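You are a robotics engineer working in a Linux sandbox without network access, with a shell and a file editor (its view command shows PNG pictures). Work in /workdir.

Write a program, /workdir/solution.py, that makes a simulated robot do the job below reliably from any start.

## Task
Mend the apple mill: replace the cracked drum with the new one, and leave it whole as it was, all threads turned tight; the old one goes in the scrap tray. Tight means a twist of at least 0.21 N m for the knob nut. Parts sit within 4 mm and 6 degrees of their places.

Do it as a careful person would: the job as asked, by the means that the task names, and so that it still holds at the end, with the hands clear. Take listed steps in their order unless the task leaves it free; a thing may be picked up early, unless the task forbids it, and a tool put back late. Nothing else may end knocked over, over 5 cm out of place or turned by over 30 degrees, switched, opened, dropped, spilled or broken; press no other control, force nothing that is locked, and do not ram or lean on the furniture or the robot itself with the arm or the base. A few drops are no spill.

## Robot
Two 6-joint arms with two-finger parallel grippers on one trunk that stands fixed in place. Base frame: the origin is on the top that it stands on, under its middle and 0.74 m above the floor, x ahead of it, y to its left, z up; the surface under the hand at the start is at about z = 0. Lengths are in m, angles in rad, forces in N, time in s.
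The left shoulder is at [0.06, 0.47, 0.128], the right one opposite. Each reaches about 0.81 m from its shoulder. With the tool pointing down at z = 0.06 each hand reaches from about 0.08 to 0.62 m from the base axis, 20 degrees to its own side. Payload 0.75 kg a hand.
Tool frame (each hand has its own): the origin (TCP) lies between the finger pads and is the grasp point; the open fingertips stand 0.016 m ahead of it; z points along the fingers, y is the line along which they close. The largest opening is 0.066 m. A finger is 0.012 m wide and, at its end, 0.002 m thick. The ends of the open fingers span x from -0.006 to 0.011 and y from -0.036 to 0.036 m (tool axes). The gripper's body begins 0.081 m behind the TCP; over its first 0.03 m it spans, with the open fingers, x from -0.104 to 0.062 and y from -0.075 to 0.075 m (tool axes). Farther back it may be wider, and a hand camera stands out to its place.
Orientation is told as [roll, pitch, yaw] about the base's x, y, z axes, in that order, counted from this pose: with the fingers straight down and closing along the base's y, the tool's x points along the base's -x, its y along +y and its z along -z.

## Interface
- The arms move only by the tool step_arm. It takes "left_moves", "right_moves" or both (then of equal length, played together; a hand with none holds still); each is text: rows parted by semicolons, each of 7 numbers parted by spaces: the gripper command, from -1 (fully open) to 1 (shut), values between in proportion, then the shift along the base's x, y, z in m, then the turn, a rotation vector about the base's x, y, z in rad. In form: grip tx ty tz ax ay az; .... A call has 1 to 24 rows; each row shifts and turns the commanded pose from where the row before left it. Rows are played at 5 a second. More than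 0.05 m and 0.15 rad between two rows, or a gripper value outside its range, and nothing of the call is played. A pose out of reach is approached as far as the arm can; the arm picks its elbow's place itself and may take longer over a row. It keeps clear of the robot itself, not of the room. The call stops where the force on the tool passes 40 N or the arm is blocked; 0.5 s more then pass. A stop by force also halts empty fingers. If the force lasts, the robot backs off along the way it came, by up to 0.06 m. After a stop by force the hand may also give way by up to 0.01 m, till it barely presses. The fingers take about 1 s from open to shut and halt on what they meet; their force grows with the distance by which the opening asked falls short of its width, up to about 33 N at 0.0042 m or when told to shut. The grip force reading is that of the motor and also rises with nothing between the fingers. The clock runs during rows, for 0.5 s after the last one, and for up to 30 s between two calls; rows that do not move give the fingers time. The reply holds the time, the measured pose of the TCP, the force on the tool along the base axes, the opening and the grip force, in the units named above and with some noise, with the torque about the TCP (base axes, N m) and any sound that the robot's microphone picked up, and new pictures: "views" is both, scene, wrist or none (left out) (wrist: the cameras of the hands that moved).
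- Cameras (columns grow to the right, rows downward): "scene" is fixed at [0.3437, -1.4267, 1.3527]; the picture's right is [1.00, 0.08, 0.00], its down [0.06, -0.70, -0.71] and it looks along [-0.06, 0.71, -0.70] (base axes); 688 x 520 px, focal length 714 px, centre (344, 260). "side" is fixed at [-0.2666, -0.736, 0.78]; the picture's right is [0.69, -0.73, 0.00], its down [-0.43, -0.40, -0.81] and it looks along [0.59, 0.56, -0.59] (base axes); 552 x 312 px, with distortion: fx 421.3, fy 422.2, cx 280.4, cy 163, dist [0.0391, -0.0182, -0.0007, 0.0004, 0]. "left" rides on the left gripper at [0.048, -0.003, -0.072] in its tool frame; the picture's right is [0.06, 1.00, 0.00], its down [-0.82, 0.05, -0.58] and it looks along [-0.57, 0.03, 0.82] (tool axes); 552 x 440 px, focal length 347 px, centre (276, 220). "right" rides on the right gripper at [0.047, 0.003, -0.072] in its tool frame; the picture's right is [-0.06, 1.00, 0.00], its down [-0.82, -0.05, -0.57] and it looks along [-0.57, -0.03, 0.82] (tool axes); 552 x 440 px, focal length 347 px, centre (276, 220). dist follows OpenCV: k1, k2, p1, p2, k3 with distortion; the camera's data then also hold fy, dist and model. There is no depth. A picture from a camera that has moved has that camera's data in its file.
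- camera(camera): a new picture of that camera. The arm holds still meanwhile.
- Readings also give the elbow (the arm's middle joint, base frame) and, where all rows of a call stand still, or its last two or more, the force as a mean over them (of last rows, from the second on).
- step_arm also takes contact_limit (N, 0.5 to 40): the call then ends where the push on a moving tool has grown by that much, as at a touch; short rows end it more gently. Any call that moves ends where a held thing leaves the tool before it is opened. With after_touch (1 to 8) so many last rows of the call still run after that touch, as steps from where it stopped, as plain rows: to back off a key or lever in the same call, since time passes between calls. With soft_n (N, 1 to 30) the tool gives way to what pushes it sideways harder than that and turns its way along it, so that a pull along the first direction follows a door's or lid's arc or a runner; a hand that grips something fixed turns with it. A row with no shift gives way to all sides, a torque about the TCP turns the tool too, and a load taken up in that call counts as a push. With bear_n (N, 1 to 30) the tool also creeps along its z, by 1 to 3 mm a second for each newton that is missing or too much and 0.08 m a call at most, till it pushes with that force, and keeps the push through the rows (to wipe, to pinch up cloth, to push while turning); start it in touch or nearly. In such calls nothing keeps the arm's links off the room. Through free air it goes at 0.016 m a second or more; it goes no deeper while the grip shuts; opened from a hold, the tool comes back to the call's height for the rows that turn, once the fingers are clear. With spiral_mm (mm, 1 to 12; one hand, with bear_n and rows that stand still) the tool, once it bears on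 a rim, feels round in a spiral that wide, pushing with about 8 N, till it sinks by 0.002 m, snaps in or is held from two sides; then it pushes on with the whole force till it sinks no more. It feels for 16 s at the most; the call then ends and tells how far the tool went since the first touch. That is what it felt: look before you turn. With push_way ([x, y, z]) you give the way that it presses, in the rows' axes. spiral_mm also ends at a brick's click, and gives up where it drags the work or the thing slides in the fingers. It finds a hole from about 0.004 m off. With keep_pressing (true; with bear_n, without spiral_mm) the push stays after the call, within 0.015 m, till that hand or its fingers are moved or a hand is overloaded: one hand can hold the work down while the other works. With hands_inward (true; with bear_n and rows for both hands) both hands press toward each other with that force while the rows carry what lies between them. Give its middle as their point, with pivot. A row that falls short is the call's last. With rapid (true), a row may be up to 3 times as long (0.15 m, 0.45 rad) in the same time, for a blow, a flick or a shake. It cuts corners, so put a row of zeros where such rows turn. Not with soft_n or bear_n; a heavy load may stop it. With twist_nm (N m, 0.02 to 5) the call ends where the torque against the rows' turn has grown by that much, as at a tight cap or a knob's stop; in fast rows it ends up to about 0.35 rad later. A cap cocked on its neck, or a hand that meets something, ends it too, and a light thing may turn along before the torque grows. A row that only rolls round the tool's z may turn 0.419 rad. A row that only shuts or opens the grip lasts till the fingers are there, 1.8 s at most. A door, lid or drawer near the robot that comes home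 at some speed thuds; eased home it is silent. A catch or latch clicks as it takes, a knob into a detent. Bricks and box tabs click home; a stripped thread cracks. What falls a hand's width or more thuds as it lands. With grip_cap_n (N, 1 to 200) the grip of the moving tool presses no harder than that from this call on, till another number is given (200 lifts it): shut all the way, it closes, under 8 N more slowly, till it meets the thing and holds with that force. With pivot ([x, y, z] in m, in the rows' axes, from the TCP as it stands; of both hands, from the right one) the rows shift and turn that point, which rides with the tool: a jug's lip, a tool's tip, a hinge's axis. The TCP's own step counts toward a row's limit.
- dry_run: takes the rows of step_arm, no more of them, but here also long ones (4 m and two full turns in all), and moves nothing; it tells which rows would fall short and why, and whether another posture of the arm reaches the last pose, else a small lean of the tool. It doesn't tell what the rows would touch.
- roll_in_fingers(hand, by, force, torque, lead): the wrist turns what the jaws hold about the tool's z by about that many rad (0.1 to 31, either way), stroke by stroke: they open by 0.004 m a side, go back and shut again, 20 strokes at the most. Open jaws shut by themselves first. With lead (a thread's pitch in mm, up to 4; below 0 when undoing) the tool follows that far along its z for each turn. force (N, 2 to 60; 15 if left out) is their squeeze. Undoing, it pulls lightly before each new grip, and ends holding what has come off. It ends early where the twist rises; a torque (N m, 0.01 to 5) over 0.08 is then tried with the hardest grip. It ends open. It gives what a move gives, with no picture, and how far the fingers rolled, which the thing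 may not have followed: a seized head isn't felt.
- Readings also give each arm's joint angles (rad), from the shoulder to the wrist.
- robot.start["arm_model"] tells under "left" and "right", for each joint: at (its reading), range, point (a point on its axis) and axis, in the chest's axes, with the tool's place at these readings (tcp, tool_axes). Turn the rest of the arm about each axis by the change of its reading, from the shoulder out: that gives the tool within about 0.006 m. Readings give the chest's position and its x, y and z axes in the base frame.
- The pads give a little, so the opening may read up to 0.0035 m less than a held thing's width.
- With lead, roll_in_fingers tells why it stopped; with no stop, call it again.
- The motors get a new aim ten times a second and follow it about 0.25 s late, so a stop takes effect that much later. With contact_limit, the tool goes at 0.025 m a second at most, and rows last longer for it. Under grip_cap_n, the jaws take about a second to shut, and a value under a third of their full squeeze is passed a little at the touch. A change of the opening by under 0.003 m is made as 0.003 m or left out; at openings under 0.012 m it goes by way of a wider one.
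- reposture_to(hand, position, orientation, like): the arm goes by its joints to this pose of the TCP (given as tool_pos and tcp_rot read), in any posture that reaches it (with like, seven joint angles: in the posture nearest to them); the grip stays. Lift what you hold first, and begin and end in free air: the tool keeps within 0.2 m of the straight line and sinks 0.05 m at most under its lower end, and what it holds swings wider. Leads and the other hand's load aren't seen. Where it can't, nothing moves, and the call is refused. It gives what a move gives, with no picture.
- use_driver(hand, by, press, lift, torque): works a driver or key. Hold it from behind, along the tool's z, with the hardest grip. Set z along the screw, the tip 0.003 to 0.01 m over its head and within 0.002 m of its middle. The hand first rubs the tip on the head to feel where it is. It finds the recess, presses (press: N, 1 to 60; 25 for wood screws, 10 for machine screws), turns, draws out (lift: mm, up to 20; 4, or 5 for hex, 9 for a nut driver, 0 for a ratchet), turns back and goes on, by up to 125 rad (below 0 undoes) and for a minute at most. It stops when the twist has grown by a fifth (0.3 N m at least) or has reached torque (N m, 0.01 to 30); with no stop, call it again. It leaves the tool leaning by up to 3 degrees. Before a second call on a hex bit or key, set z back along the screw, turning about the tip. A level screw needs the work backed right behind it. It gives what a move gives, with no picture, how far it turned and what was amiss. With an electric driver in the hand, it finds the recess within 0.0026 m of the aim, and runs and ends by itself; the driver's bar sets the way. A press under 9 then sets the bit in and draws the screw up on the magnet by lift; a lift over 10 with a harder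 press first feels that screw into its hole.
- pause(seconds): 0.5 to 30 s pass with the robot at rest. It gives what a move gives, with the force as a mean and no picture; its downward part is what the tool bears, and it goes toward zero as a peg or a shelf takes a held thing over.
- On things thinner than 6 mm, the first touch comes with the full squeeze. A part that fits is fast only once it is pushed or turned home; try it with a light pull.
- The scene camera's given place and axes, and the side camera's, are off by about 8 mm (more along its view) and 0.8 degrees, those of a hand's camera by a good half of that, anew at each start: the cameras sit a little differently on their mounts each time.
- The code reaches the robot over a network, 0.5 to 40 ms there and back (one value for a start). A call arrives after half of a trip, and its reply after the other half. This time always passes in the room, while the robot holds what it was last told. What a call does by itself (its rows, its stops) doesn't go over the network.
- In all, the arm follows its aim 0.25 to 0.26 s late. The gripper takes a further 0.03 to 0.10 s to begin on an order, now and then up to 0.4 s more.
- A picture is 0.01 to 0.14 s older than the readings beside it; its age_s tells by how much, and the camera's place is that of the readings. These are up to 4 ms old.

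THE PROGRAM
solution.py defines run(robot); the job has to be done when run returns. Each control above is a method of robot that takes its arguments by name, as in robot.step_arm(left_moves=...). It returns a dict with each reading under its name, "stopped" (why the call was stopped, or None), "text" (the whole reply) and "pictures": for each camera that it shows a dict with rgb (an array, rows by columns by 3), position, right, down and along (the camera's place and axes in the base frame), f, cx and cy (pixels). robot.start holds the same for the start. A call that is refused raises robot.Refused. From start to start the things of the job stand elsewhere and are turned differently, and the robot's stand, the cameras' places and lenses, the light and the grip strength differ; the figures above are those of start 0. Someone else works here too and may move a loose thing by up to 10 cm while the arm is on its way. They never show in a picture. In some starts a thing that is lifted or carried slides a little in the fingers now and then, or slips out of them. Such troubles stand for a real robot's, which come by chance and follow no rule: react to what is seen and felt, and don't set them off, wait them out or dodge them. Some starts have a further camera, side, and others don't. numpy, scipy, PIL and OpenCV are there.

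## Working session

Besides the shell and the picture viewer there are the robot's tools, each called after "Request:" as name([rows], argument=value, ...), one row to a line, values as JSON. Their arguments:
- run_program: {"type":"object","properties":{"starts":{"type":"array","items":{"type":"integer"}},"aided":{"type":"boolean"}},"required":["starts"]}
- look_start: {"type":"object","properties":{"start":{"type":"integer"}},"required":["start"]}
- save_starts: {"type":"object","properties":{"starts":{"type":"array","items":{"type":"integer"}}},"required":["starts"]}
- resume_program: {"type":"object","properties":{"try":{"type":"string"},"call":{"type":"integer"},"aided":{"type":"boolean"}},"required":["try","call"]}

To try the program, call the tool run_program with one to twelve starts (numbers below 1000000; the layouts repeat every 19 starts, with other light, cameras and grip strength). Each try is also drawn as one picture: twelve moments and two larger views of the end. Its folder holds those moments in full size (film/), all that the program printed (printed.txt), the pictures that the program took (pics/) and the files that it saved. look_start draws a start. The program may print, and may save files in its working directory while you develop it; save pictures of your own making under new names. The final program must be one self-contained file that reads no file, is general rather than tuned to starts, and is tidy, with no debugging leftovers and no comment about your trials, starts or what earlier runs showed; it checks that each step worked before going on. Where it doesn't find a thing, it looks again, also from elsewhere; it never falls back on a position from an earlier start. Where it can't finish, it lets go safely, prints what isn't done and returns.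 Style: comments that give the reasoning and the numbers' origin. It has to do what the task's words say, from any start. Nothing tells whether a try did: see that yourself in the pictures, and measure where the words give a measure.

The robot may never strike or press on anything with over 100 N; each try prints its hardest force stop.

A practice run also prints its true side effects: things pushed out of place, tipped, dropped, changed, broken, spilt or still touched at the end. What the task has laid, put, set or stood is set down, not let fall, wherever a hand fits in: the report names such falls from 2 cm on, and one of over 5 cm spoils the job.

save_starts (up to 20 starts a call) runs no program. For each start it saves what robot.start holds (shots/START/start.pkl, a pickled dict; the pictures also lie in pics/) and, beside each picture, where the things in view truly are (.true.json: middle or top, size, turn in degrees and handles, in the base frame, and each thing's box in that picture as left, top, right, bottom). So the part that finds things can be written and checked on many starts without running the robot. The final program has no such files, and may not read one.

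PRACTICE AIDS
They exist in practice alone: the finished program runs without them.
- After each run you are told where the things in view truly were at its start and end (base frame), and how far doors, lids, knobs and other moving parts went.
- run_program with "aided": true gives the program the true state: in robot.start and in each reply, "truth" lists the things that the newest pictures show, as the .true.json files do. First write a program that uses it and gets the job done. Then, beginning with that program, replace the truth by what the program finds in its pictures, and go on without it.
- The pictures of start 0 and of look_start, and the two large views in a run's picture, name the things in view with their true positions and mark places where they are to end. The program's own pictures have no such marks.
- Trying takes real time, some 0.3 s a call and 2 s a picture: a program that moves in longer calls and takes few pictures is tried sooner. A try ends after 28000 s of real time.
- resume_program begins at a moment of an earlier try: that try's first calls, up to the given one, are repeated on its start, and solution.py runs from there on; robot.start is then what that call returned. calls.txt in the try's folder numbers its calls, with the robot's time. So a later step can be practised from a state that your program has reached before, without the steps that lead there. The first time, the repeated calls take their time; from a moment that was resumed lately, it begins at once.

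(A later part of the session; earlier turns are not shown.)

```bash
cd /workdir && cat src/f_watch.py
```

```text
# ------------------------------------------------------------------ finding and following things

# How far a thing is usually off where it should be: in its seat, by the play there; on the
# table, by how it was let go; in the hand (tool axes), by what flat pads leave free.
SEATED = spread(0.5, 0.4)
LYING = spread((2.5, 2.5, 1), (0.4, 0.4, 3))
IN_HAND = spread((1, 0.5, 1), (1, 2, 0.7))
# A part that is truly there has an edge along about two thirds of its outline.  A fit that may
# roam finds chance edges along up to half of it, and so has to be better.
LEAST_MERIT, LEAST_ROAMING_MERIT = 0.42, 0.53


class Lost(Trouble):
    """A thing that is not where it was; it is marked to be searched for."""

    def __init__(self, thing):
        super().__init__(f"the {thing.name} is not where it was")
        thing.lost = True


class Watcher(Bench):
    """Keeps what is known of the things true to the pictures."""

    def sight_mill(self, arm, view, doubted=None):
        """Corrects what the arm believes of itself, and with it the view's camera."""
        firm = [self.frame] + [part for part in (*self.caps, self.hopper) if part is not doubted and self.is_home(part)]
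        seen = locate(view, joined(firm), SAME, 2 * view.doubt_at(SAME), self.bodies(firm))
        if seen.share < 0.5 or seen.count < 25:
            return False
        arm.learn(view, seen)
        view.doubt = carried(seen.cov, SAME, view.camera)
        return True

    def is_home(self, thing):
        """Is it in its seat in the mill, with some of the task's 4 mm and 6 degrees to spare?"""
        if thing.holder or not self.in_mill(thing):
            return False
        seat = thing.place.seat
        shift, twist = change_to(thing.pose, seat).reshape(2, 3)
        axis = seat[:3, :3] @ thing.kind.axis
        if not axis.any():
            return np.linalg.norm(shift) < 3.3 and np.linalg.norm(twist) < 4 * DEG
        return np.linalg.norm(shift) < 3.3 and thing.pose[:3, :3] @ thing.kind.axis @ axis > np.cos(4 * DEG)

    def expected(self, view, thing):
        """Where a thing should show in a view, how far it may be off in the usual way, and how
        much farther after a slide or a push."""
        if thing.holder:
            where = thing.holder.tool @ thing.gripped
            cov = carried(IN_HAND, thing.holder.tool, where)
            more = 15 * cov + spread(2, 1)
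        elif self.is_home(thing):
            # Only its slide along its axis and its roll are kept from the last look.
            seat = thing.place.seat
            axis = seat[:3, :3] @ thing.kind.axis
            where = nudged(seat, (change_to(thing.pose, seat).reshape(2, 3) @ np.outer(axis, axis)).ravel())
            cov, more = SEATED + view.doubt_at(where), spread(4, 3)
        else:
            # The table tells a thing's tilt better than a picture does, unless it lies on something else.
            where = thing.kind.levelled(thing.pose) if thing.kind.ways else flattened(thing.pose)
            tilt = 3 if where is thing.pose else 0.3
            cov, more = LYING + view.doubt_at(where), spread((10, 10, 3), (tilt, tilt, 10))
        axis = where[:3, :3] @ thing.kind.axis
        free = np.kron(np.diag([1.0, 4 * DEG]) ** 2, np.outer(axis, axis))
        return where, cov + free, more + 15 * free

    def follow(self, view, thing, doubting=False):
        """Fits a thing where it should be, and again with room for a slide or a push, which is
        believed only if it fits clearly better.  What is home in the mill stays there, and is
        doubted only on request.  Tells whether the thing was seen."""
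        (where, cov, more), shape, others = self.expected(view, thing), thing.kind.shape, self.bodies([thing])
        spins, home = [SAME] if thing.sure else thing.kind.spins, self.is_home(thing)
        seen = usual = max((locate(view, shape, where @ spin, cov, others) for spin in spins), key=lambda fit: fit.merit)
        if doubting or not home:
            unusual = locate(view, shape, where if thing.sure else usual.pose, cov + more, others)
            if unusual.merit > max(usual.merit + (0.15 if home else 0.08), LEAST_ROAMING_MERIT):
                seen = unusual
        if seen.merit < LEAST_MERIT:
            return False
        found = min((seen.pose @ twin for twin in thing.kind.twins), key=lambda alike: apart(alike, where)[1])
        thing.pose = inv(thing.holder.tool) @ found if thing.holder else found
        if thing.holder and (seen is not usual or not thing.sure):
            thing.gripped = thing.pose
        thing.sure, thing.lost = True, False
        return True

    def watch(self, arm, thing):
        """One look for all that a step depends on: the mill, what the hand holds, and the thing
        that it goes to.  What sits in the mill may be too hidden to be seen; a loose thing has to show."""
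        view = arm.look()
        if self.in_mill(thing):
            self.sight_mill(arm, view)
        if arm.held and not self.follow(view, arm.held):
            arm.held.lost = True
        if thing not in (None, self.frame) and not self.follow(view, thing) and not (self.is_home(thing) or thing.faint):
            raise Lost(thing)
        return view

    def watch_table(self, arm, spot):
        """Sees that nothing has been moved to where the held part is to stand."""
        view, thing = self.watch(arm, None), arm.held
        reach = np.linalg.norm((apply(spot, thing.kind.shape.corners) - spot[:3, 3])[:, :2], axis=1).max() + 20
        cells = np.mgrid[-reach:reach:3, -reach:reach:3, 0:1].T[0]
        points = (cells + spot[:3, 3] * (1, 1, 0)).reshape(-1, 3)
        pixels = view.project(points)[0]
        strange = (sample(view.looks[OTHER], pixels[None])[0] < 128) & view.shows(pixels) & np.isinf(view.cast(pixels, self.bodies())[0])
        strange = strange.reshape(cells.shape[:2]) & (np.linalg.norm(cells, axis=2) < reach)
        # A known thing may show a few mm beside its place; the smallest part leaves 15 cells after that is pared off.
        if cv2.erode(np.uint8(strange), None).sum() > 10:
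            self.shunned = np.vstack([self.shunned, points[strange.ravel()]])
            raise Stopped(f"something lies where the {thing.name} was to stand")

    def vantages(self, thing, guess, nearest):
        """Poses from which a hand has a good view of a thing at a guessed pose, each from
        another side.  A hand that holds something looks past it."""
        shape, points = thing.kind.shape, self.obstacles([arm.held for arm in self.arms])
        target, marks = apply(guess, shape.middle), apply(guess, shape.skin[0][::len(shape.skin[0]) // 30])
        options = []
        for arm, heading, slant in itertools.product(self.arms, range(0, 360, 30), (10, 30, 45)):
            for aside, farther in itertools.product((-24, 24) if arm.held else (0,), (0, 50, 110)):
                tool = looking(target, nearest + farther, heading, slant, aside)
                if np.isfinite(arm.effort(tool)) and self.clearance(points, arm, tool, arm.opening, arm.held) > 25:
                    eye = (tool @ arm.mount)[:3, 3]
                    hidden = np.any([other.cast(apply(inv(where), eye), (marks - eye) @ where[:3, :3])[0] < 0.98
                                     for other, where in self.bodies([thing, arm.held])], 0)
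                    # A view from straight above tells little of a thing's height.
                    cost = arm.effort(tool) + 20 * hidden.mean() + farther / 50 + (slant < 20) + apart(tool, arm.tool)[0] / 300
                    options.append((cost, arm, heading, tool))
                    break
        used = []
        for _, arm, heading, tool in sorted(options, key=lambda option: option[0]):
            if all(abs(wrapped(heading - other, 360)) > 50 for other in used) and self.can_go(arm, tool):
                used.append(heading)
                yield arm, tool

    def can_go(self, arm, goal):
        try:
            return bool(self.route(arm, goal))
        except Trouble:
            return False

    def sees(self, arm, thing):
        """A look with no trust in where a thing was put."""
        view = arm.look()
        if self.in_mill(thing):
            self.sight_mill(arm, view, thing)
        if not self.follow(view, thing, doubting=True):
            return False
        thing.place = thing.place_at(thing.pose)
        return True

    def inspect(self, thing):
        """A close look, which also tells which way round a thing lies."""
        for arm, tool in itertools.islice(self.vantages(thing, thing.pose, 110 + 1.4 * thing.kind.shape.radius), 2):
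            self.travel(arm, tool)
            if self.sees(arm, thing):
                return
        raise Lost(thing)

    @staticmethod
    def best_fit(shape, guesses, views, others):
        """Of some rough poses, the one that comes to fit the views best; None if none fits them."""
        best, most = None, LEAST_MERIT
        for where in guesses:
            # A guess is good to a few cells of the chart that it was taken from.
            cov, seen = spread([max(shape.radius / 12, 5)] * 2 + [3], (3, 3, 7)), []
            # Each view starts from what the one before it found, so they have to agree.
            for view in sorted(views, key=lambda view: -len(Outline(view, shape, where, others).points))[:3]:
                seen.append(locate(view, shape, where, cov + view.doubt_at(where), others))
                if seen[-1].merit > LEAST_MERIT:
                    where, cov = seen[-1].pose, seen[-1].cov + view.doubt_at(where) + SEATED
            merit = np.average([fit.merit for fit in seen], weights=[fit.count / max(fit.share, 0.01) + 1 for fit in seen])
            if merit > most:
                best, most = where, merit
        return best

    def find(self, thing, views, middle, radius, guesses=()):
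        """Looks for a thing on the table within `radius` of `middle`, and at some further poses."""
        shape, others = thing.kind.shape, self.bodies([thing])
        on_table = likely_poses(views, shape, thing.kind.rests, middle, radius, others, 6)
        found = self.best_fit(shape, [*on_table, *guesses], views, others)
        if found is None:
            return False
        thing.pose = found if thing.kind.ways else flattened(found)
        thing.place, thing.sure, thing.lost = thing.place_at(found), False, False
        return True

    def search(self, thing):
        """Looks for a thing that was moved or has fallen: round its last place first, from side
        after side, and then all over the table."""
        last, views = thing.pose, []
        # What fell may have stayed on anything below where it was.
        height = apply(last, thing.kind.shape.corners)[:, 2].min()
        below = [shifted(last, -fall * Z) for fall in np.arange(0, max(height - 5, 1), 10)]
        middle = last[:3, 3] * (1, 1, 0)
        for arm, tool in self.vantages(thing, below[len(below) // 2], 280 + thing.kind.shape.radius):
            self.travel(arm, tool)
            views.append(arm.look())
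            if len(views) > 1 and self.find(thing, views, middle, 170, below):
                return
        views += [view for arm in self.arms for turn_by in (0, 50) for view in self.sweep(arm, turn_by)]
        if not self.find(thing, views, apply(self.trunk.pose, 300 * X), 500):
            raise Trouble(f"the {thing.name} is nowhere to be seen")

    def make_sure(self, thing):
        """Learns where a thing is: by a close look, and if that misses it by a search."""
        if not thing.lost:
            with suppress(Lost):
                return self.inspect(thing)
        last = thing.pose
        if thing.place and not self.in_mill(thing):
            # It has most likely gone along with what it sits in.
            self.make_sure(thing.place.host)
        self.search(thing)
        self.inspect(thing)
        thing.faint = apart(thing.pose, last)[0] < 8

    def near_hands(self):
        """The small loose things that a push of 10 cm could have brought into a hand's way."""
        return [thing for thing in (*self.parts, self.new_drum, self.block)
                if not (thing.holder or thing.place or thing.pose is None)
                and any(np.linalg.norm((thing.pose - arm.tool)[:2, 3]) < 170 + thing.kind.shape.radius for arm in self.arms)]

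    # -- the first look round

    def find_mill(self):
        """Puts the robot roughly into the mill's frame, by the fixed cameras; if they fail, again
        with the arms out of their way, and last by the hands' own."""
        mill, robot = joined([self.frame, *self.parts]), [(ROBOT, SAME)]
        pictures = {name: picture for name, picture in self.robot.start["pictures"].items() if name in ("scene", "side")}
        for attempt in range(3):
            views = [View(picture, View(picture).table_tint()) for picture in pictures.values()]
            if attempt == 2:
                views = [view for arm in self.arms for view in self.sweep(arm, 0)]
            guesses = likely_poses(views, mill, [SAME], (300, 0), 450, robot, 6)
            found = self.best_fit(mill, [guess @ side for guess in guesses for side in turns(Z, 90)], views, robot)
            if found is not None:
                self.trunk.pose = inv(flattened(found))
                return
            for arm in self.arms:
                arm.slide(above((300, arm.side * 500, 330)), 25)
            pictures = {name: self.robot.camera(camera=name)["pictures"][name] for name in pictures}
        raise Trouble("the mill is nowhere to be seen")

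    def glance(self, arm, target, distance, heading, slant):
        """A view from high up, with the heading counted in the robot's frame."""
        self.travel(arm, arm.within_reach(looking(target, distance, heading + yaw_of(self.trunk.pose) / DEG, slant)))
        view = arm.look()
        arm.tint = arm.tint + 0.3 * view.table_tint(self.trunk.pose)
        return view

    def calibrate(self, arm):
        """Views of the mill from several sides, till three in a row agree."""
        arm.begin(self.trunk.pose)
        views, agreed = [], 0
        for heading, slant in ((90, 25), (45, 30), (130, 30), (70, 12), (110, 35), (20, 25), (150, 15), (90, 35)):
            views.append(self.glance(arm, 70 * Z, 390, -arm.side * heading, slant))
            if not arm.mount_mark:
                arm.seat_camera()
                arm.place_camera(views[-1])
            agreed = agreed + 1 if self.sight_mill(arm, views[-1]) else 0
            if agreed == 3:
                return views
            if not agreed:
                arm.begin(self.trunk.pose)
        raise Trouble(f"the {arm.name} hand's camera does not make out the mill")

    def sweep(self, arm, turn_by):
        """Views that together cover an arm's half of the table."""
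        return [self.glance(arm, apply(self.trunk.pose, (x, arm.side * y, 0)), 470, arm.side * (heading + turn_by), slant)
                for x, y, heading, slant in ((470, 260, 0, 30), (300, 260, 0, 15), (110, 200, -150, 25))]

    def survey(self):
        self.find_mill()
        for arm in self.arms:
            arm.begin(self.trunk.pose)
            arm.anchor()
        for _ in range(2):
            views = {arm: self.calibrate(arm) + self.sweep(arm, 0) for arm in self.arms}
            # But for its wheel, which an arm may have hidden so far, the mill is the same from both ends.
            if any(locate(view, WHEEL, *self.expected(view, self.wheel)[:2], self.bodies([self.wheel])).merit > LEAST_MERIT
                   for view in sum(views.values(), [])):
                break
            self.trunk.pose = turned(Z, 180) @ self.trunk.pose
        else:
            raise Trouble("the mill's handwheel is nowhere to be seen")
        # By now both shoulders are known to a few mm, and the trunk stands between them.
        left, right = (apply(arm.base, arm.shoulder) for arm in self.arms)
        facing = turned(Z, np.arctan2(right[0] - left[0], left[1] - right[1]) / DEG)
        self.trunk.pose = pose((left + right) / 2 * (1, 1, 0)) @ facing @ pose(-self.arms[0].shoulder * X)
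        for turn_by in (50, None):
            for arm in self.arms:
                for view in views[arm]:
                    arm.place_camera(view)
            for thing in self.loose:
                if thing.pose is None:
                    self.find(thing, sum(views.values(), []), apply(self.trunk.pose, 300 * X), 500)
            if turn_by is None or all(thing.pose is not None for thing in self.loose):
                break
            for arm in self.arms:
                views[arm] += self.sweep(arm, turn_by)
        for thing in (self.tray, self.new_drum):
            if thing.pose is None:
                raise Trouble(f"the {thing.name} is nowhere to be seen")
```

```bash
cd /workdir && cat src/g_work.py; cat harness.py exp18.py ed.py
```

```text
# ------------------------------------------------------------------ handling

PITCH = 1.25          # of the studs' thread, by how far a nut rises in a turn
THREAD = 8.0          # how far a nut rises before it is free
STROKE = 2.75         # the wrist rolls so far to either side: seven of the head's eight lobes in all
# The task asks for 0.21 N m.  The reading holds up to 0.1 N m of the wrist's own friction, and the
# lobes begin to slip in the fingers from about 0.4 N m on.
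TIGHT = 0.42
# Where a part is tried next if it does not go in: the same spot once more, then round about it.
FEELING = [(0, 0)] * 2 + [(size * np.cos(angle), size * np.sin(angle)) for size in (1.0, 1.9)
                          for angle in np.array([0, 180, 90, 270, 45, 225, 135, 315]) * DEG]


class Mechanic(Watcher):
    """Takes parts out of their places and puts them into others."""

    # -- taking

    def pick(self, thing, move):
        arm, grasp, thing.grasp = move.arm, move.grasp, move.grasp
        self.travel(arm, arm.within_reach(thing.pose @ grasp.tool @ pose(-HOVER * Z)))
        self.watch(arm, thing)
        arm.open_to(grasp.opening)
        arm.slide(arm.within_reach(thing.pose @ grasp.tool @ pose(-16 * Z)), 7)
        self.watch(arm, thing)
        if thing in self.nuts and thing.place:
            self.unscrew(arm, thing)
        else:
            tool = thing.pose @ grasp.tool
            arm.slide(tool, 4)
            arm.settle(tool, tool[:3, 2], 0.7)
            # The pads centre the part between them; the rest of the hand's miss stays.
            miss = (inv(arm.tool) @ tool)[:3, 3] * (1, 0, 1)
            self.close_on(arm, thing)
            self.hold(arm, thing, pose(miss) @ inv(grasp.tool))
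        self.withdraw(arm)

    @staticmethod
    def close_on(arm, thing, force=200):
        arm.open_to(0, grip_cap_n=force)
        if abs(arm.opening - thing.grasp.width) > 2.5 + 0.04 * thing.grasp.width:
            found, thing.sure = arm.opening, False
            arm.open_to(thing.grasp.opening)
            raise Trouble(f"the fingers closed to {found:.0f} mm, which is not the {thing.name}'s width")

    @staticmethod
    def hold(arm, thing, gripped):
        arm.held, thing.holder, thing.pose, thing.gripped = thing, arm, gripped, gripped

    def withdraw(self, arm):
        """Draws the held part straight out of its place, or lifts it off the table.  One that
        jams is let go, so that it can settle and be taken anew."""
        thing, place = arm.held, arm.held.place
        if place is None:
            return arm.slide(arm.within_reach(shifted(arm.tool, 20 * Z)), 4, free=False)

        def left():
            return place.depth + (thing.where - place.seat)[:3, 3] @ place.inward

        # Each mm that the hand stays behind its aim pulls with 3 N more.
        for beyond in (7, 12):
            with suppress(Stopped):
                arm.slide(arm.within_reach(shifted(arm.tool, -max(left() + beyond, 0) * place.inward)), 4, free=False)
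            if left() < -1:
                thing.place = None
                return
        self.let_go(arm)
        thing.sure = False
        raise Trouble(f"the {thing.name} does not come free")

    # -- putting

    def put(self, thing, move):
        arm, place = move.arm, move.place
        thing.pose, thing.gripped = thing.pose @ inv(move.twin), thing.gripped @ inv(move.twin)
        planned, first = thing.pose, place.origin @ move.local

        def goal(back=0.0, aside=0.0):
            where = place.origin @ move.local
            return pose(where[:3, 3] + aside - back * place.inward, (where if place.turning else first)[:3, :3])

        if place.host is None:
            self.travel(arm, arm.within_reach(goal(CROSSING) @ inv(thing.pose)))
            self.watch_table(arm, first)
        self.travel(arm, arm.within_reach(goal(place.depth + 25) @ inv(thing.pose)))
        self.watch(arm, place.host)
        if planned[2, :3] @ thing.pose[2, :3] < np.cos(10 * DEG) or np.isinf(place.effort(arm, goal() @ inv(thing.pose))):
            raise Trouble(f"the {thing.name} has shifted in the fingers")
        if thing in self.nuts and place.host:
            self.start_thread(arm, place, goal)
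            self.screw(arm, thing)
        else:
            (self.set_down if place.tip is None else self.insert)(arm, place, goal)
            self.let_go(arm)
        self.back_off(arm)
        self.check(arm, thing, place)

    def line_up(self, arm, place, goal, back, aside):
        """Holds the part's tip before its seat until a look finds it there."""
        thing = arm.held

        def tool():
            return arm.within_reach(goal(back, aside) @ inv(thing.pose))

        for _ in range(3):
            if apart(tool(), arm.tool)[0] > 5:
                arm.slide(tool(), 4)
            arm.settle(tool(), place.inward, 0.35, apply(thing.pose, place.tip))
            self.watch(arm, place.host)
            miss = apply(thing.where - goal(back, aside), place.tip)
            if np.linalg.norm(np.cross(miss, place.inward)) < 0.5 and apart(tool(), arm.tool)[1] < 1.5:
                break
        thing.place = place

    @staticmethod
    def set_down(arm, place, goal):
        """Lowers the held part until the hand stays behind its aim."""
        thing = arm.held
        thing.place = place if place.host else None
        arm.slide(goal(10) @ inv(thing.pose), 4)
        for back in range(4, -50, -4):
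            tool = goal(back) @ inv(thing.pose)
            arm.slide(tool, 2, free=False)
            if (tool - arm.tool)[:3, 3] @ place.inward > 3:
                return
        raise Trouble(f"nothing bears the {thing.name}")

    def insert(self, arm, place, goal):
        """Pushes the held part home in short steps with a look after each: a part that catches
        gives way in the fingers long before the soft arm feels it."""
        thing, level = arm.held, place.depth
        for aside in FEELING @ np.linalg.svd([place.inward])[2][1:]:
            if level > place.depth - 3:
                self.line_up(arm, place, goal, place.depth + 4, aside)
            else:
                arm.slide(goal(level + 4, aside) @ inv(thing.pose), 2, free=False)
            for back in (*np.arange(level - 6, 3, -9), -place.push):
                arm.slide(goal(back, aside) @ inv(thing.pose), 2, free=False)
                self.watch(arm, place.host)
                level = apply(goal() - thing.where, place.tip) @ place.inward
                if level > max(back + 3.5, 2.2):
                    break
            else:
                return
            level = min(level, place.depth)
        raise Trouble(f"the {thing.name} does not go in")

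    @staticmethod
    def let_go(arm):
        thing = arm.held
        thing.pose, thing.holder, arm.held = thing.where, None, None
        # Easing the push first keeps the hand from springing at the part as it opens.
        arm.follow([arm.q], 2, free=False)
        arm.open_to(thing.grasp.opening)

    @staticmethod
    def back_off(arm):
        arm.slide(arm.within_reach(arm.tool @ pose(-HOVER * Z)), 7)
        arm.open_to(WIDEST)

    def check(self, arm, thing, place):
        """Sees that a part has stayed where it was put.  If it does not seem so, a look from
        elsewhere is to decide.  A nut that was felt to come tight need not show."""
        left = thing.pose, thing.place
        if not self.sees(arm, thing):
            thing.sure = thing.tight
        elif place.host and not self.has_arrived(thing, place):
            (thing.pose, thing.place), thing.sure = left, False

    # -- the knob nuts

    @staticmethod
    def roll(arm, angle, lead=0.0, step=0.39, **options):
        """Rolls the wrist, clockwise from above, and goes down by `lead` mm a turn."""
        change = arm.joints_for(shifted(arm.tool, -lead * angle / (2 * np.pi) * Z)) - arm.joints_for(arm.tool)
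        change[5] = -arm.side * angle
        arm.play([arm.aim + change * share for share in np.linspace(0, 1, 1 + int(np.ceil(abs(angle) / step)))[1:]], **options)

    def grip_nut(self, arm, nut, rise, roll, force=200):
        """Winds the open fingers back to `roll` and shuts them on a nut that stands `rise` above its seat.
        The height is reckoned and not taken from the hand, which would creep down on the hopper."""
        nut.pose, nut.sure, nut.tight = shifted(nut.place.seat, rise * Z), False, False
        self.roll(arm, roll + arm.side * arm.aim[5])
        tool = above(nut.pose[:3, 3] + NUT_GRIP * Z)
        tool = tool @ turned(Z, (roll + arm.side * arm.joints_for(tool)[5]) / DEG)
        if apart(tool, arm.tool)[0] > 6:
            arm.slide(tool, 4)
        arm.settle(tool, -Z, 1.2, tries=3)
        self.close_on(arm, nut, force)

    @staticmethod
    def comes_off(arm):
        """A light pull: 6 mm of aim are about 20 N.  The hand goes back if the nut holds."""
        aim, height = arm.aim, arm.tool[2, 3]
        arm.slide(shifted(arm.tool, 6 * Z), 4, free=False)
        if arm.tool[2, 3] - height > 3:
            return True
        arm.play([aim])
        return False

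    def unscrew(self, arm, nut):
        rise = float(np.clip((nut.pose - nut.place.seat)[2, 3], 0, THREAD))
        for _ in range(14):
            self.grip_nut(arm, nut, rise, STROKE)
            self.roll(arm, -2 * STROKE, PITCH)
            rise = min(rise + PITCH * STROKE / np.pi, THREAD)
            if self.comes_off(arm):
                return self.hold(arm, nut, inv(nut.grasp.tool))
            arm.open_to(42)
        raise Trouble("a knob nut does not come off")

    def start_thread(self, arm, place, goal):
        """Sets the held nut on its stud and turns it until it holds against a pull."""
        nut = arm.held
        self.roll(arm, -STROKE + arm.side * arm.aim[5])
        for aside in FEELING[:10] @ np.eye(3)[:2]:
            yaw = turned(Z, yaw_of(nut.where) / DEG)
            self.line_up(arm, place, lambda *where: goal(*where) @ yaw, place.depth + 5, aside)
            tool = arm.within_reach(goal(THREAD - 2.5, aside) @ yaw @ inv(nut.pose))
            arm.slide(tool, 2, free=False)
            # With its foot on the stud, a nut that sits askew swivels straight in the fingers.
            arm.slide(nudged(tool, np.r_[(goal(0, aside) - tool)[:2, 3], 0, swing(tool[:3, 2], -Z)]), 2, free=False)
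            self.roll(arm, 2 * STROKE, PITCH)
            if not self.comes_off(arm):
                return self.let_go(arm)
            self.roll(arm, -2 * STROKE)
        raise Trouble("a knob nut does not take the thread")

    def screw(self, arm, nut):
        """Runs a nut down with a light grip until it bears, then tightens it with the full one."""
        rise = THREAD - PITCH * STROKE / np.pi
        for _ in range(12):
            self.grip_nut(arm, nut, rise, -STROKE, 15)
            try:
                self.roll(arm, 2 * STROKE, PITCH, 0.39 if rise > 2.5 else 0.23, twist_nm=0.15)
            except Stopped:
                arm.open_to(42)
                self.tighten(arm, nut, rise)
            arm.open_to(42)
            if nut.tight:
                return
            rise = max(rise - PITCH * STROKE / np.pi, 0)
        raise Trouble("a knob nut does not come tight")

    def tighten(self, arm, nut, rise):
        """The wrist's motor gives 9 N m for each rad that it is kept from its aim, so steps of
        0.012 rad raise the twist by 0.1 N m at most."""
        self.grip_nut(arm, nut, rise, 0)
        for _ in range(60):
            self.roll(arm, 0.012 if arm.torque[2] > 0.12 else 0.03)
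            if arm.torque[2] > TIGHT:
                nut.pose, nut.tight = nut.place.seat, True
                return self.roll(arm, -0.03)

    # -- whole moves

    def has_arrived(self, thing, place):
        if thing.holder or thing.place is not (place if place.host else None):
            return False
        if place.host is None:
            return np.linalg.norm(thing.kind.tilt(thing.pose, -Z)) < 10 * DEG
        return not self.in_mill(thing) or self.is_home(thing) and (thing.tight or thing not in self.nuts)

    def clear_hands(self):
        """Gets the hands out of whatever a move that failed has left them in."""
        for arm in self.arms:
            if arm.has_dropped():
                arm.held.lost = True
                self.let_go(arm)
            elif arm.held and arm.held.place:
                self.withdraw(arm)
            elif not arm.held and arm.grip == 1:
                arm.open_to(arm.opening + 12)
            if not arm.held and arm.grip > -1:
                self.back_off(arm)

    def bring(self, thing, place):
        """Gets a part from wherever it is to a place.  After a trouble it begins again from what it then sees."""
        suspects = []
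        if place.host and place not in thing.places:
            thing.places.append(place)
        for _ in range(12):
            try:
                self.clear_hands()
                while suspects:
                    with suppress(Trouble):
                        self.make_sure(suspects.pop())
                for needed in (place.host, thing):
                    if needed and not needed.holder and (needed.lost or not needed.sure):
                        self.make_sure(needed)
                if self.has_arrived(thing, place):
                    return
                if not thing.holder:
                    self.pick(thing, self.plan(thing, place))
                self.put(thing, self.plan(thing, place))
            except Trouble as trouble:
                print(f"Trying again: {trouble}.")
                # What was in the way may be a thing that someone has moved.
                suspects = self.near_hands() if isinstance(trouble, Stopped) else []
        raise Trouble(f"the {thing.name} could not be put in its place")

    def steps(self):
        """The leaflet's order backwards, and then forwards with the new drum."""
        return [*((part, TABLE_TOP) for part in (*self.nuts, self.hopper, self.wheel, self.ring, *self.caps)),
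                (self.old_drum, self.scrap), (self.new_drum, self.old_drum.place),
                *((cap, cap.place) for cap in self.caps),
                *((part, replace(part.place, host=self.new_drum)) for part in (self.ring, self.wheel)),
                *((part, part.place) for part in (self.hopper, *self.nuts))]

    def stand_clear(self):
        """Sets down anything that is still held, at worst just where the hand is, and takes the hands away."""
        with suppress(Trouble):
            self.clear_hands()
        for arm in self.arms:
            with suppress(Trouble):
                if arm.held:
                    self.put(arm.held, self.plan(arm.held, TABLE_TOP))
            with suppress(Trouble):
                if arm.held:
                    arm.follow(arm.line(shifted(arm.tool, -(lowest_point(arm, arm.tool) + 5) * Z)), 4, free=False, contact_limit=15)
            with suppress(Trouble):
                if arm.held:
                    self.let_go(arm)
                self.clear_hands()
                self.rest(arm)


def run(robot):
    mechanic = Mechanic(robot)
    steps = mechanic.steps()
    try:
        mechanic.survey()
        while steps:
            mechanic.bring(*steps[0])
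            del steps[0]
        # The cracked drum is the one thing that has lain loose since it was put in its place.
        steps, mechanic.old_drum.sure = [(mechanic.old_drum, mechanic.scrap)], False
        mechanic.bring(*steps[0])
        print("The mill is mended, and the cracked drum lies in the scrap tray.")
    except Trouble as trouble:
        print(f"Giving up: {trouble}.  Not done:")
        for thing, place in steps:
            print(f"  the {thing.name} to the {place.host.name if place.host else 'table'}")
    mechanic.stand_clear()


# ---- dev harness (never part of the final file)
import pickle, base64, zlib, time, io, traceback
np.set_printoptions(precision=1, suppress=True, linewidth=220)
class Proxy:
    def __init__(s, robot, n=0): s._r, s.n, s.start, s.Refused, s.log, s.truth, s.t = robot, n, robot.start, robot.Refused, [], {}, 0; s.note(robot.start)
    def note(s, r):
        if r.get('truth'):
            for k in {t['name'] for t in r['truth']}: s.truth[k] = [t for t in r['truth'] if t['name'] == k]
            s.fresh = r['truth']
        s.last = r; s.t = r.get('t', s.t)
    def __getattr__(s, k):
        f = getattr(s._r, k)
        def g(**a):
            s.n += 1
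            r = f(**a); s.note(r)
            odd = [l for l in r['text'].split('\n') if l and not l.startswith(('t:', 'left_', 'right_', 'chest', 'truth', 'stops so far')) and 'joints allow' not in l]
            if k != 'camera' and (odd or r['stopped']): say('   !!', k, r['stopped'], ' | '.join(odd)[:400])
            return r
        return g
RB = [None]; LOG = []
def say(*a): LOG.append('%d ' % RB[0].n + ' '.join(map(str, a))); open('log.txt', 'a').write(LOG[-1] + '\n')
_print = print
def print(*a): say('PRINT', *a); _print(RB[0].n, *a)
class _P(pickle.Pickler):
    def persistent_id(s, o):
        if isinstance(o, Proxy): return 'robot'
        if isinstance(o, (Shape, Kind)) or o is SAME:
            for k, v in globals().items():
                if v is o: return 'g:' + k
        if isinstance(o, type) and globals().get(o.__name__) is o and o.__module__ == Arm.__module__: return 'g:' + o.__name__
        if isinstance(o, dict) and 'pictures' in o: return 'start'
        if isinstance(o, View): return 'none'
def checkpoint(name, state):
    b = io.BytesIO(); _P(b).dump(state); open(f'ck_{name}_{RB[0].n}.pkl', 'wb').write(b.getvalue()); say('CHECKPOINT', name)
def restore(robot):
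    class U(pickle.Unpickler):
        def persistent_load(s, k): return robot if k == 'robot' else robot.start if k == 'start' else None if k == 'none' else globals()[k[2:]]
    robot.n = STATE_N
    return U(io.BytesIO(zlib.decompress(base64.b64decode(STATE)))).load()
def d6(c): return np.r_[c[:3], c[3:] / DEG]
def f1(v): return '[' + ' '.join('%.1f' % x for x in np.ravel(v)) + ']'
def p6(t): return f1(np.r_[t[:3, 3], Rotation.from_matrix(t[:3, :3]).as_euler('xyz') / DEG])
M = [None]
def truth_of(thing, near):
    """true centre in the mill frame (aided runs)"""
    name = {'hopper': 'wooden hopper'}.get(thing.name, thing.name)
    ts = [t for t in getattr(RB[0], 'fresh', []) if t['name'] == name and 'centre' in t]
    if not ts or M[0] is None: return ''
    c = apply(near, thing.kind.shape.middle); t = min(ts, key=lambda t: np.linalg.norm(np.array(t['centre']) * 1000 - M[0] - c))
    return 'err %s y%s t%s' % (f1(c - np.array(t['centre']) * 1000 + M[0]), t['yaw'], t.get('tilt'))
def wrap(cls, name, before=None, after=None):
    f = getattr(cls, name)
    def g(self, *a, **k):
        st = before(self, *a, **k) if before else None
        r = f(self, *a, **k)
        if after: after(self, r, st, *a, **k)
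        return r
    setattr(cls, name, g)
CUR = {}; FITS = []
def flush_view():
    if CUR: pickle.dump(dict(CUR, camera=CUR['view'].camera, doubt=CUR['view'].doubt, view=None), open('view_%04d_%s.pkl' % (CUR['n'], CUR['arm']), 'wb'))
def _looked(arm, view, st):
    CUR.clear(); CUR.update(view=view, n=RB[0].n, png=cv2.imencode('.png', view.rgb)[1], f=view.f, centre=view.centre, blind=np.packbits(view.blind), tint=arm.tint, arm=arm.name, tool=arm.tool, opening=arm.opening, q=arm.q, marks=[], fits=[], truth=RB[0].last.get('truth'), m=M[0]); flush_view()
wrap(Arm, 'look', after=_looked)
_locate = locate
def locate(view, shape, where, cov, others=(), tries=3):
    s = _locate(view, shape, where, cov, others, tries); FITS.append((s, where, cov, shape, others)); return s
def shape_name(shape): return next((k for k, v in globals().items() if v is shape), None)
def note_fit(view, fit, pose_now):
    s, where, cov, shape, others = fit
    if CUR.get('view') is view:
        CUR['marks'].append(Outline(view, shape, pose_now, others, gap=6).pixels)
        CUR['fits'].append(dict(shape=shape_name(shape), where=where, cov=cov, pose=pose_now, merit=s.merit, others=[(shape_name(o), w) for o, w in others])); flush_view()
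def _milled(b, r, st, arm, view, *a):
    s = FITS[-1][0]; say('  mill', arm.name[0], 'ok' if r else 'NO', '%.2f/%d' % (s.share, s.count), 'jump', f1(d6(change_to(arm.tool, st)))); note_fit(view, FITS[-1], SAME if r else s.pose); FITS.clear()
wrap(Watcher, 'sight_mill', lambda b, arm, view, *a: arm.tool, _milled)
def _followed(b, r, st, view, thing, doubting=False):
    before, n = st; us = FITS[:n]; u = max(us, key=lambda f: f[0].merit); w = FITS[-1][0]
    ref = thing.holder.tool[:3, :3] if thing.holder else np.eye(3); c = change_to(thing.where, before).reshape(2, 3) @ ref
    say('  %s %s' % ('held' if thing.holder else 'see', thing.name), 'ok' if r else 'NO', '%.2f/%d %.2f' % (u[0].merit, u[0].count, w.merit if len(FITS) > n else 0), 'WIDE' if len(FITS) > n and w.merit > u[0].merit + .08 else '', 'd', f1(d6(c.ravel())), truth_of(thing, thing.where), ' '.join('%.2f' % f[0].merit for f in us) if n > 1 else '')
    note_fit(view, u, thing.where if r else u[0].pose); FITS.clear()
wrap(Watcher, 'follow', lambda b, view, thing, *a, **k: (FITS.clear(), (thing.where, 1 if thing.sure else len(thing.kind.spins)))[1], _followed)
def _fitted(shape, r, st, *a):
    say('  find', shape_name(shape), None if r is None else p6(r), ' '.join('%.2f' % f[0].merit for f in FITS)); FITS.clear()
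wrap(Watcher, 'best_fit', lambda *a: FITS.clear(), _fitted); Watcher.best_fit = staticmethod(Watcher.best_fit)
def _chose(b, r, st, thing, place, *a, **k):
    place = r.place
    arm = r.arm; g = place.origin @ r.local @ r.twin @ r.grasp.tool; s = thing.where @ r.grasp.tool
    say(' choose', thing.name, '->', place.host.name if place.host else 'table', arm.name, 'from', p6(s), 'e%.1f' % arm.effort(s), 'to', p6(g), 'e%.1f' % arm.effort(g), '%.1fs' % (time.process_time() - st))
wrap(Bench, 'plan', lambda *a, **k: time.process_time(), _chose)
for _n in ('inspect', 'search'): wrap(Watcher, _n, lambda b, thing, _n=_n: say(' ' + _n, thing.name))
wrap(Bench, 'go', after=lambda b, r, st, arm, goal: say('  went', arm.name[0], p6(goal), 'miss', f1(d6(change_to(arm.tool, goal)))))
def begin(robot):
    robot = RB[0] = Proxy(robot)
    h = robot.truth.get('wooden hopper')
    if h and not STATE: M[0] = np.array(h[0]['centre']) * 1000 * [1, 1, 0]
    return robot
wrap(Mechanic,'close_on',after=lambda arm,r,st,thing,*a:say('  closed %.1f'%arm.opening,'F %.0f'%arm.squeeze)); Mechanic.close_on=staticmethod(Mechanic.close_on)
wrap(Arm,'slide',after=lambda arm,r,st,goal,speed=6,free=True:None if free else say('  push miss',f1(d6(change_to(arm.tool,goal))),'F',f1(arm.force)))
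wrap(Mechanic,'roll',after=lambda arm,r,st,angle,*a,**k:say('  roll %.3f'%angle,'tq %.2f lag %.3f z %.1f open %.1f'%(arm.torque[2],arm.aim[5]-arm.q[5],arm.tool[2,3],arm.opening),f1(arm.force)) if arm.grip>0 else None); Mechanic.roll=staticmethod(Mechanic.roll)
import os
START=int(os.getcwd().split('start')[-1].split('_')[0]) if 'start' in os.getcwd() else -1
DROP=[]; DROPS={}
def _drop(b,r,st,arm):
    """practice only: lets the part fall as a slip would"""
    if DROP and arm.held:
        h=DROP.pop(0); say('FORCED DROP',arm.held.name,h); t=arm.held
        arm.slide(arm.within_reach(shifted(arm.tool,h*Z)),6); arm.held=None; arm.open_to(arm.opening+6)
        arm.slide(arm.within_reach(shifted(arm.tool,12*Z)),6); arm.held=t; arm.open_to(0)
wrap(Mechanic,'withdraw',after=_drop)
def job(robot, trick=None):
    """the job with checkpoints; trick(b, k, steps) may return True to end"""
    import resource
    robot=begin(robot); t0=time.process_time(); k=-1; bad=[]
    try:
        if STATE: b,M[0],k0,steps=restore(robot)
        else: b=Mechanic(robot); steps=b.steps()+[(b.old_drum,b.scrap)]; b.survey(); k0=0
        for k,(part,place) in enumerate(steps):
            if k<k0: continue
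            checkpoint('s%02d'%k,(b,M[0],k,steps)); say('STEP',k,part.name,'t',robot.t,'rss',resource.getrusage(0).ru_maxrss//1024)
            if trick and trick(b,k,steps): break
            if k==16: part.sure=False
            DROP[:]=DROPS.get(k,[])
            if part in bad: continue
            try: b.bring(part,place)
            except Trouble as e:
                if not DROPS: raise
                print('STEPFAIL',k,e); bad.append(part); b.stand_clear()
        b.stand_clear()
        print('DONE t',robot.t,'cpu %.0f'%(time.process_time()-t0))
    except Exception as e: say('FAILED step',k,traceback.format_exc()[-1500:]); _print('FAILED',k,repr(e)); isinstance(e,Trouble) and b.stand_clear()
PLAN={20:{3:[15],9:[10],14:[15]},21:{4:[15],12:[10],15:[25]},22:{0:[10],11:[10],13:[15]},23:{2:[10],7:[10],12:[20]},24:{5:[5],8:[15],14:[10]},
      25:{1:[10],10:[20],11:[20]},26:{3:[25],6:[10],15:[10]},27:{4:[25],9:[15],12:[15]},28:{},29:{}}
def run(robot):
    DROPS.update(PLAN[START]); job(robot)
c,d,e,f,g=['src/'+x for x in ('c_parts.py','d_arm.py','e_bench.py','f_watch.py','g_work.py')]
def sub(f,a,b,n=1):
    s=open(f).read(); assert s.count(a)==n,(f,a,s.count(a)); open(f,'w').write(s.replace(a,b))
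def between(f,a,b,new):
    s=open(f).read(); i=s.index(a); j=s.index(b,i); open(f,'w').write(s[:i]+new+s[j:])
```

```bash
cd /workdir && ls runs | tail -40 | tr '\n' ' '; echo; for d in runs/03[5678]*; do [ -f $d/log.txt ] && awk -v d=$d '/STEP /{step=$3" "$4" "$5} /FORCED DROP/{forced=$1} /left the tool|slipped out/{ if (!forced || $1-forced>6) print d, "step", step, substr($0,1,170)}' $d/log.txt; done | head -50
```

```text
032_start1 032_start12 032_start5 032_start7 033_start0 033_start3 034_start0 035_start0 036_start1 036_start10 036_start11 036_start12 036_start13 036_start2 036_start3 036_start4 036_start5 036_start6 036_start7 036_start9 037_start0 037_start1 037_start13 037_start14 037_start15 037_start16 037_start17 037_start18 037_start8 037_start9 038_start20 038_start21 038_start22 038_start23 038_start24 038_start25 038_start26 038_start27 038_start28 038_start29 
runs/036_start2 step 10 bearing cap 519    !! step_arm stopped in row 5 (right hand): the held thing left the tool; the commanded pose is now the measured one stopped in row 5 (right hand): the held thing l
runs/036_start2 step 10 bearing cap 520 PRINT Trying again: the bearing cap has slipped out of the fingers.
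runs/037_start1 step 5 bearing cap 358    !! step_arm stopped in row 14 (right hand): the held thing left the tool; the commanded pose is now the measured one stopped in row 14 (right hand): the held thing
runs/037_start1 step 5 bearing cap 359 PRINT Trying again: the bearing cap has slipped out of the fingers.
runs/037_start13 step 15 knob nut 845    !! step_arm stopped in row 6 (right hand): the held thing left the tool; the commanded pose is now the measured one stopped in row 6 (right hand): the held thing l
runs/037_start13 step 15 knob nut 846 PRINT Trying again: the knob nut has slipped out of the fingers.
runs/037_start9 step 9 bearing cap 534    !! step_arm stopped in row 6 (left hand): the held thing left the tool; the commanded pose is now the measured one stopped in row 6 (left hand): the held thing lef
runs/037_start9 step 9 bearing cap 535 PRINT Trying again: the bearing cap has slipped out of the fingers.
runs/038_start26 step 9 bearing cap 636    !! step_arm stopped in row 1 (left hand): the held thing left the tool; the commanded pose is now the measured one stopped in row 1 (left hand): the held thing lef
runs/038_start26 step 9 bearing cap 637 PRINT Trying again: the bearing cap has slipped out of the fingers.
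runs/038_start26 step 9 bearing cap 663    !! step_arm stopped in row 7 (left hand): the held thing left the tool; the commanded pose is now the measured one stopped in row 7 (left hand): the held thing lef
runs/038_start26 step 9 bearing cap 664 PRINT Trying again: the bearing cap has slipped out of the fingers.
```

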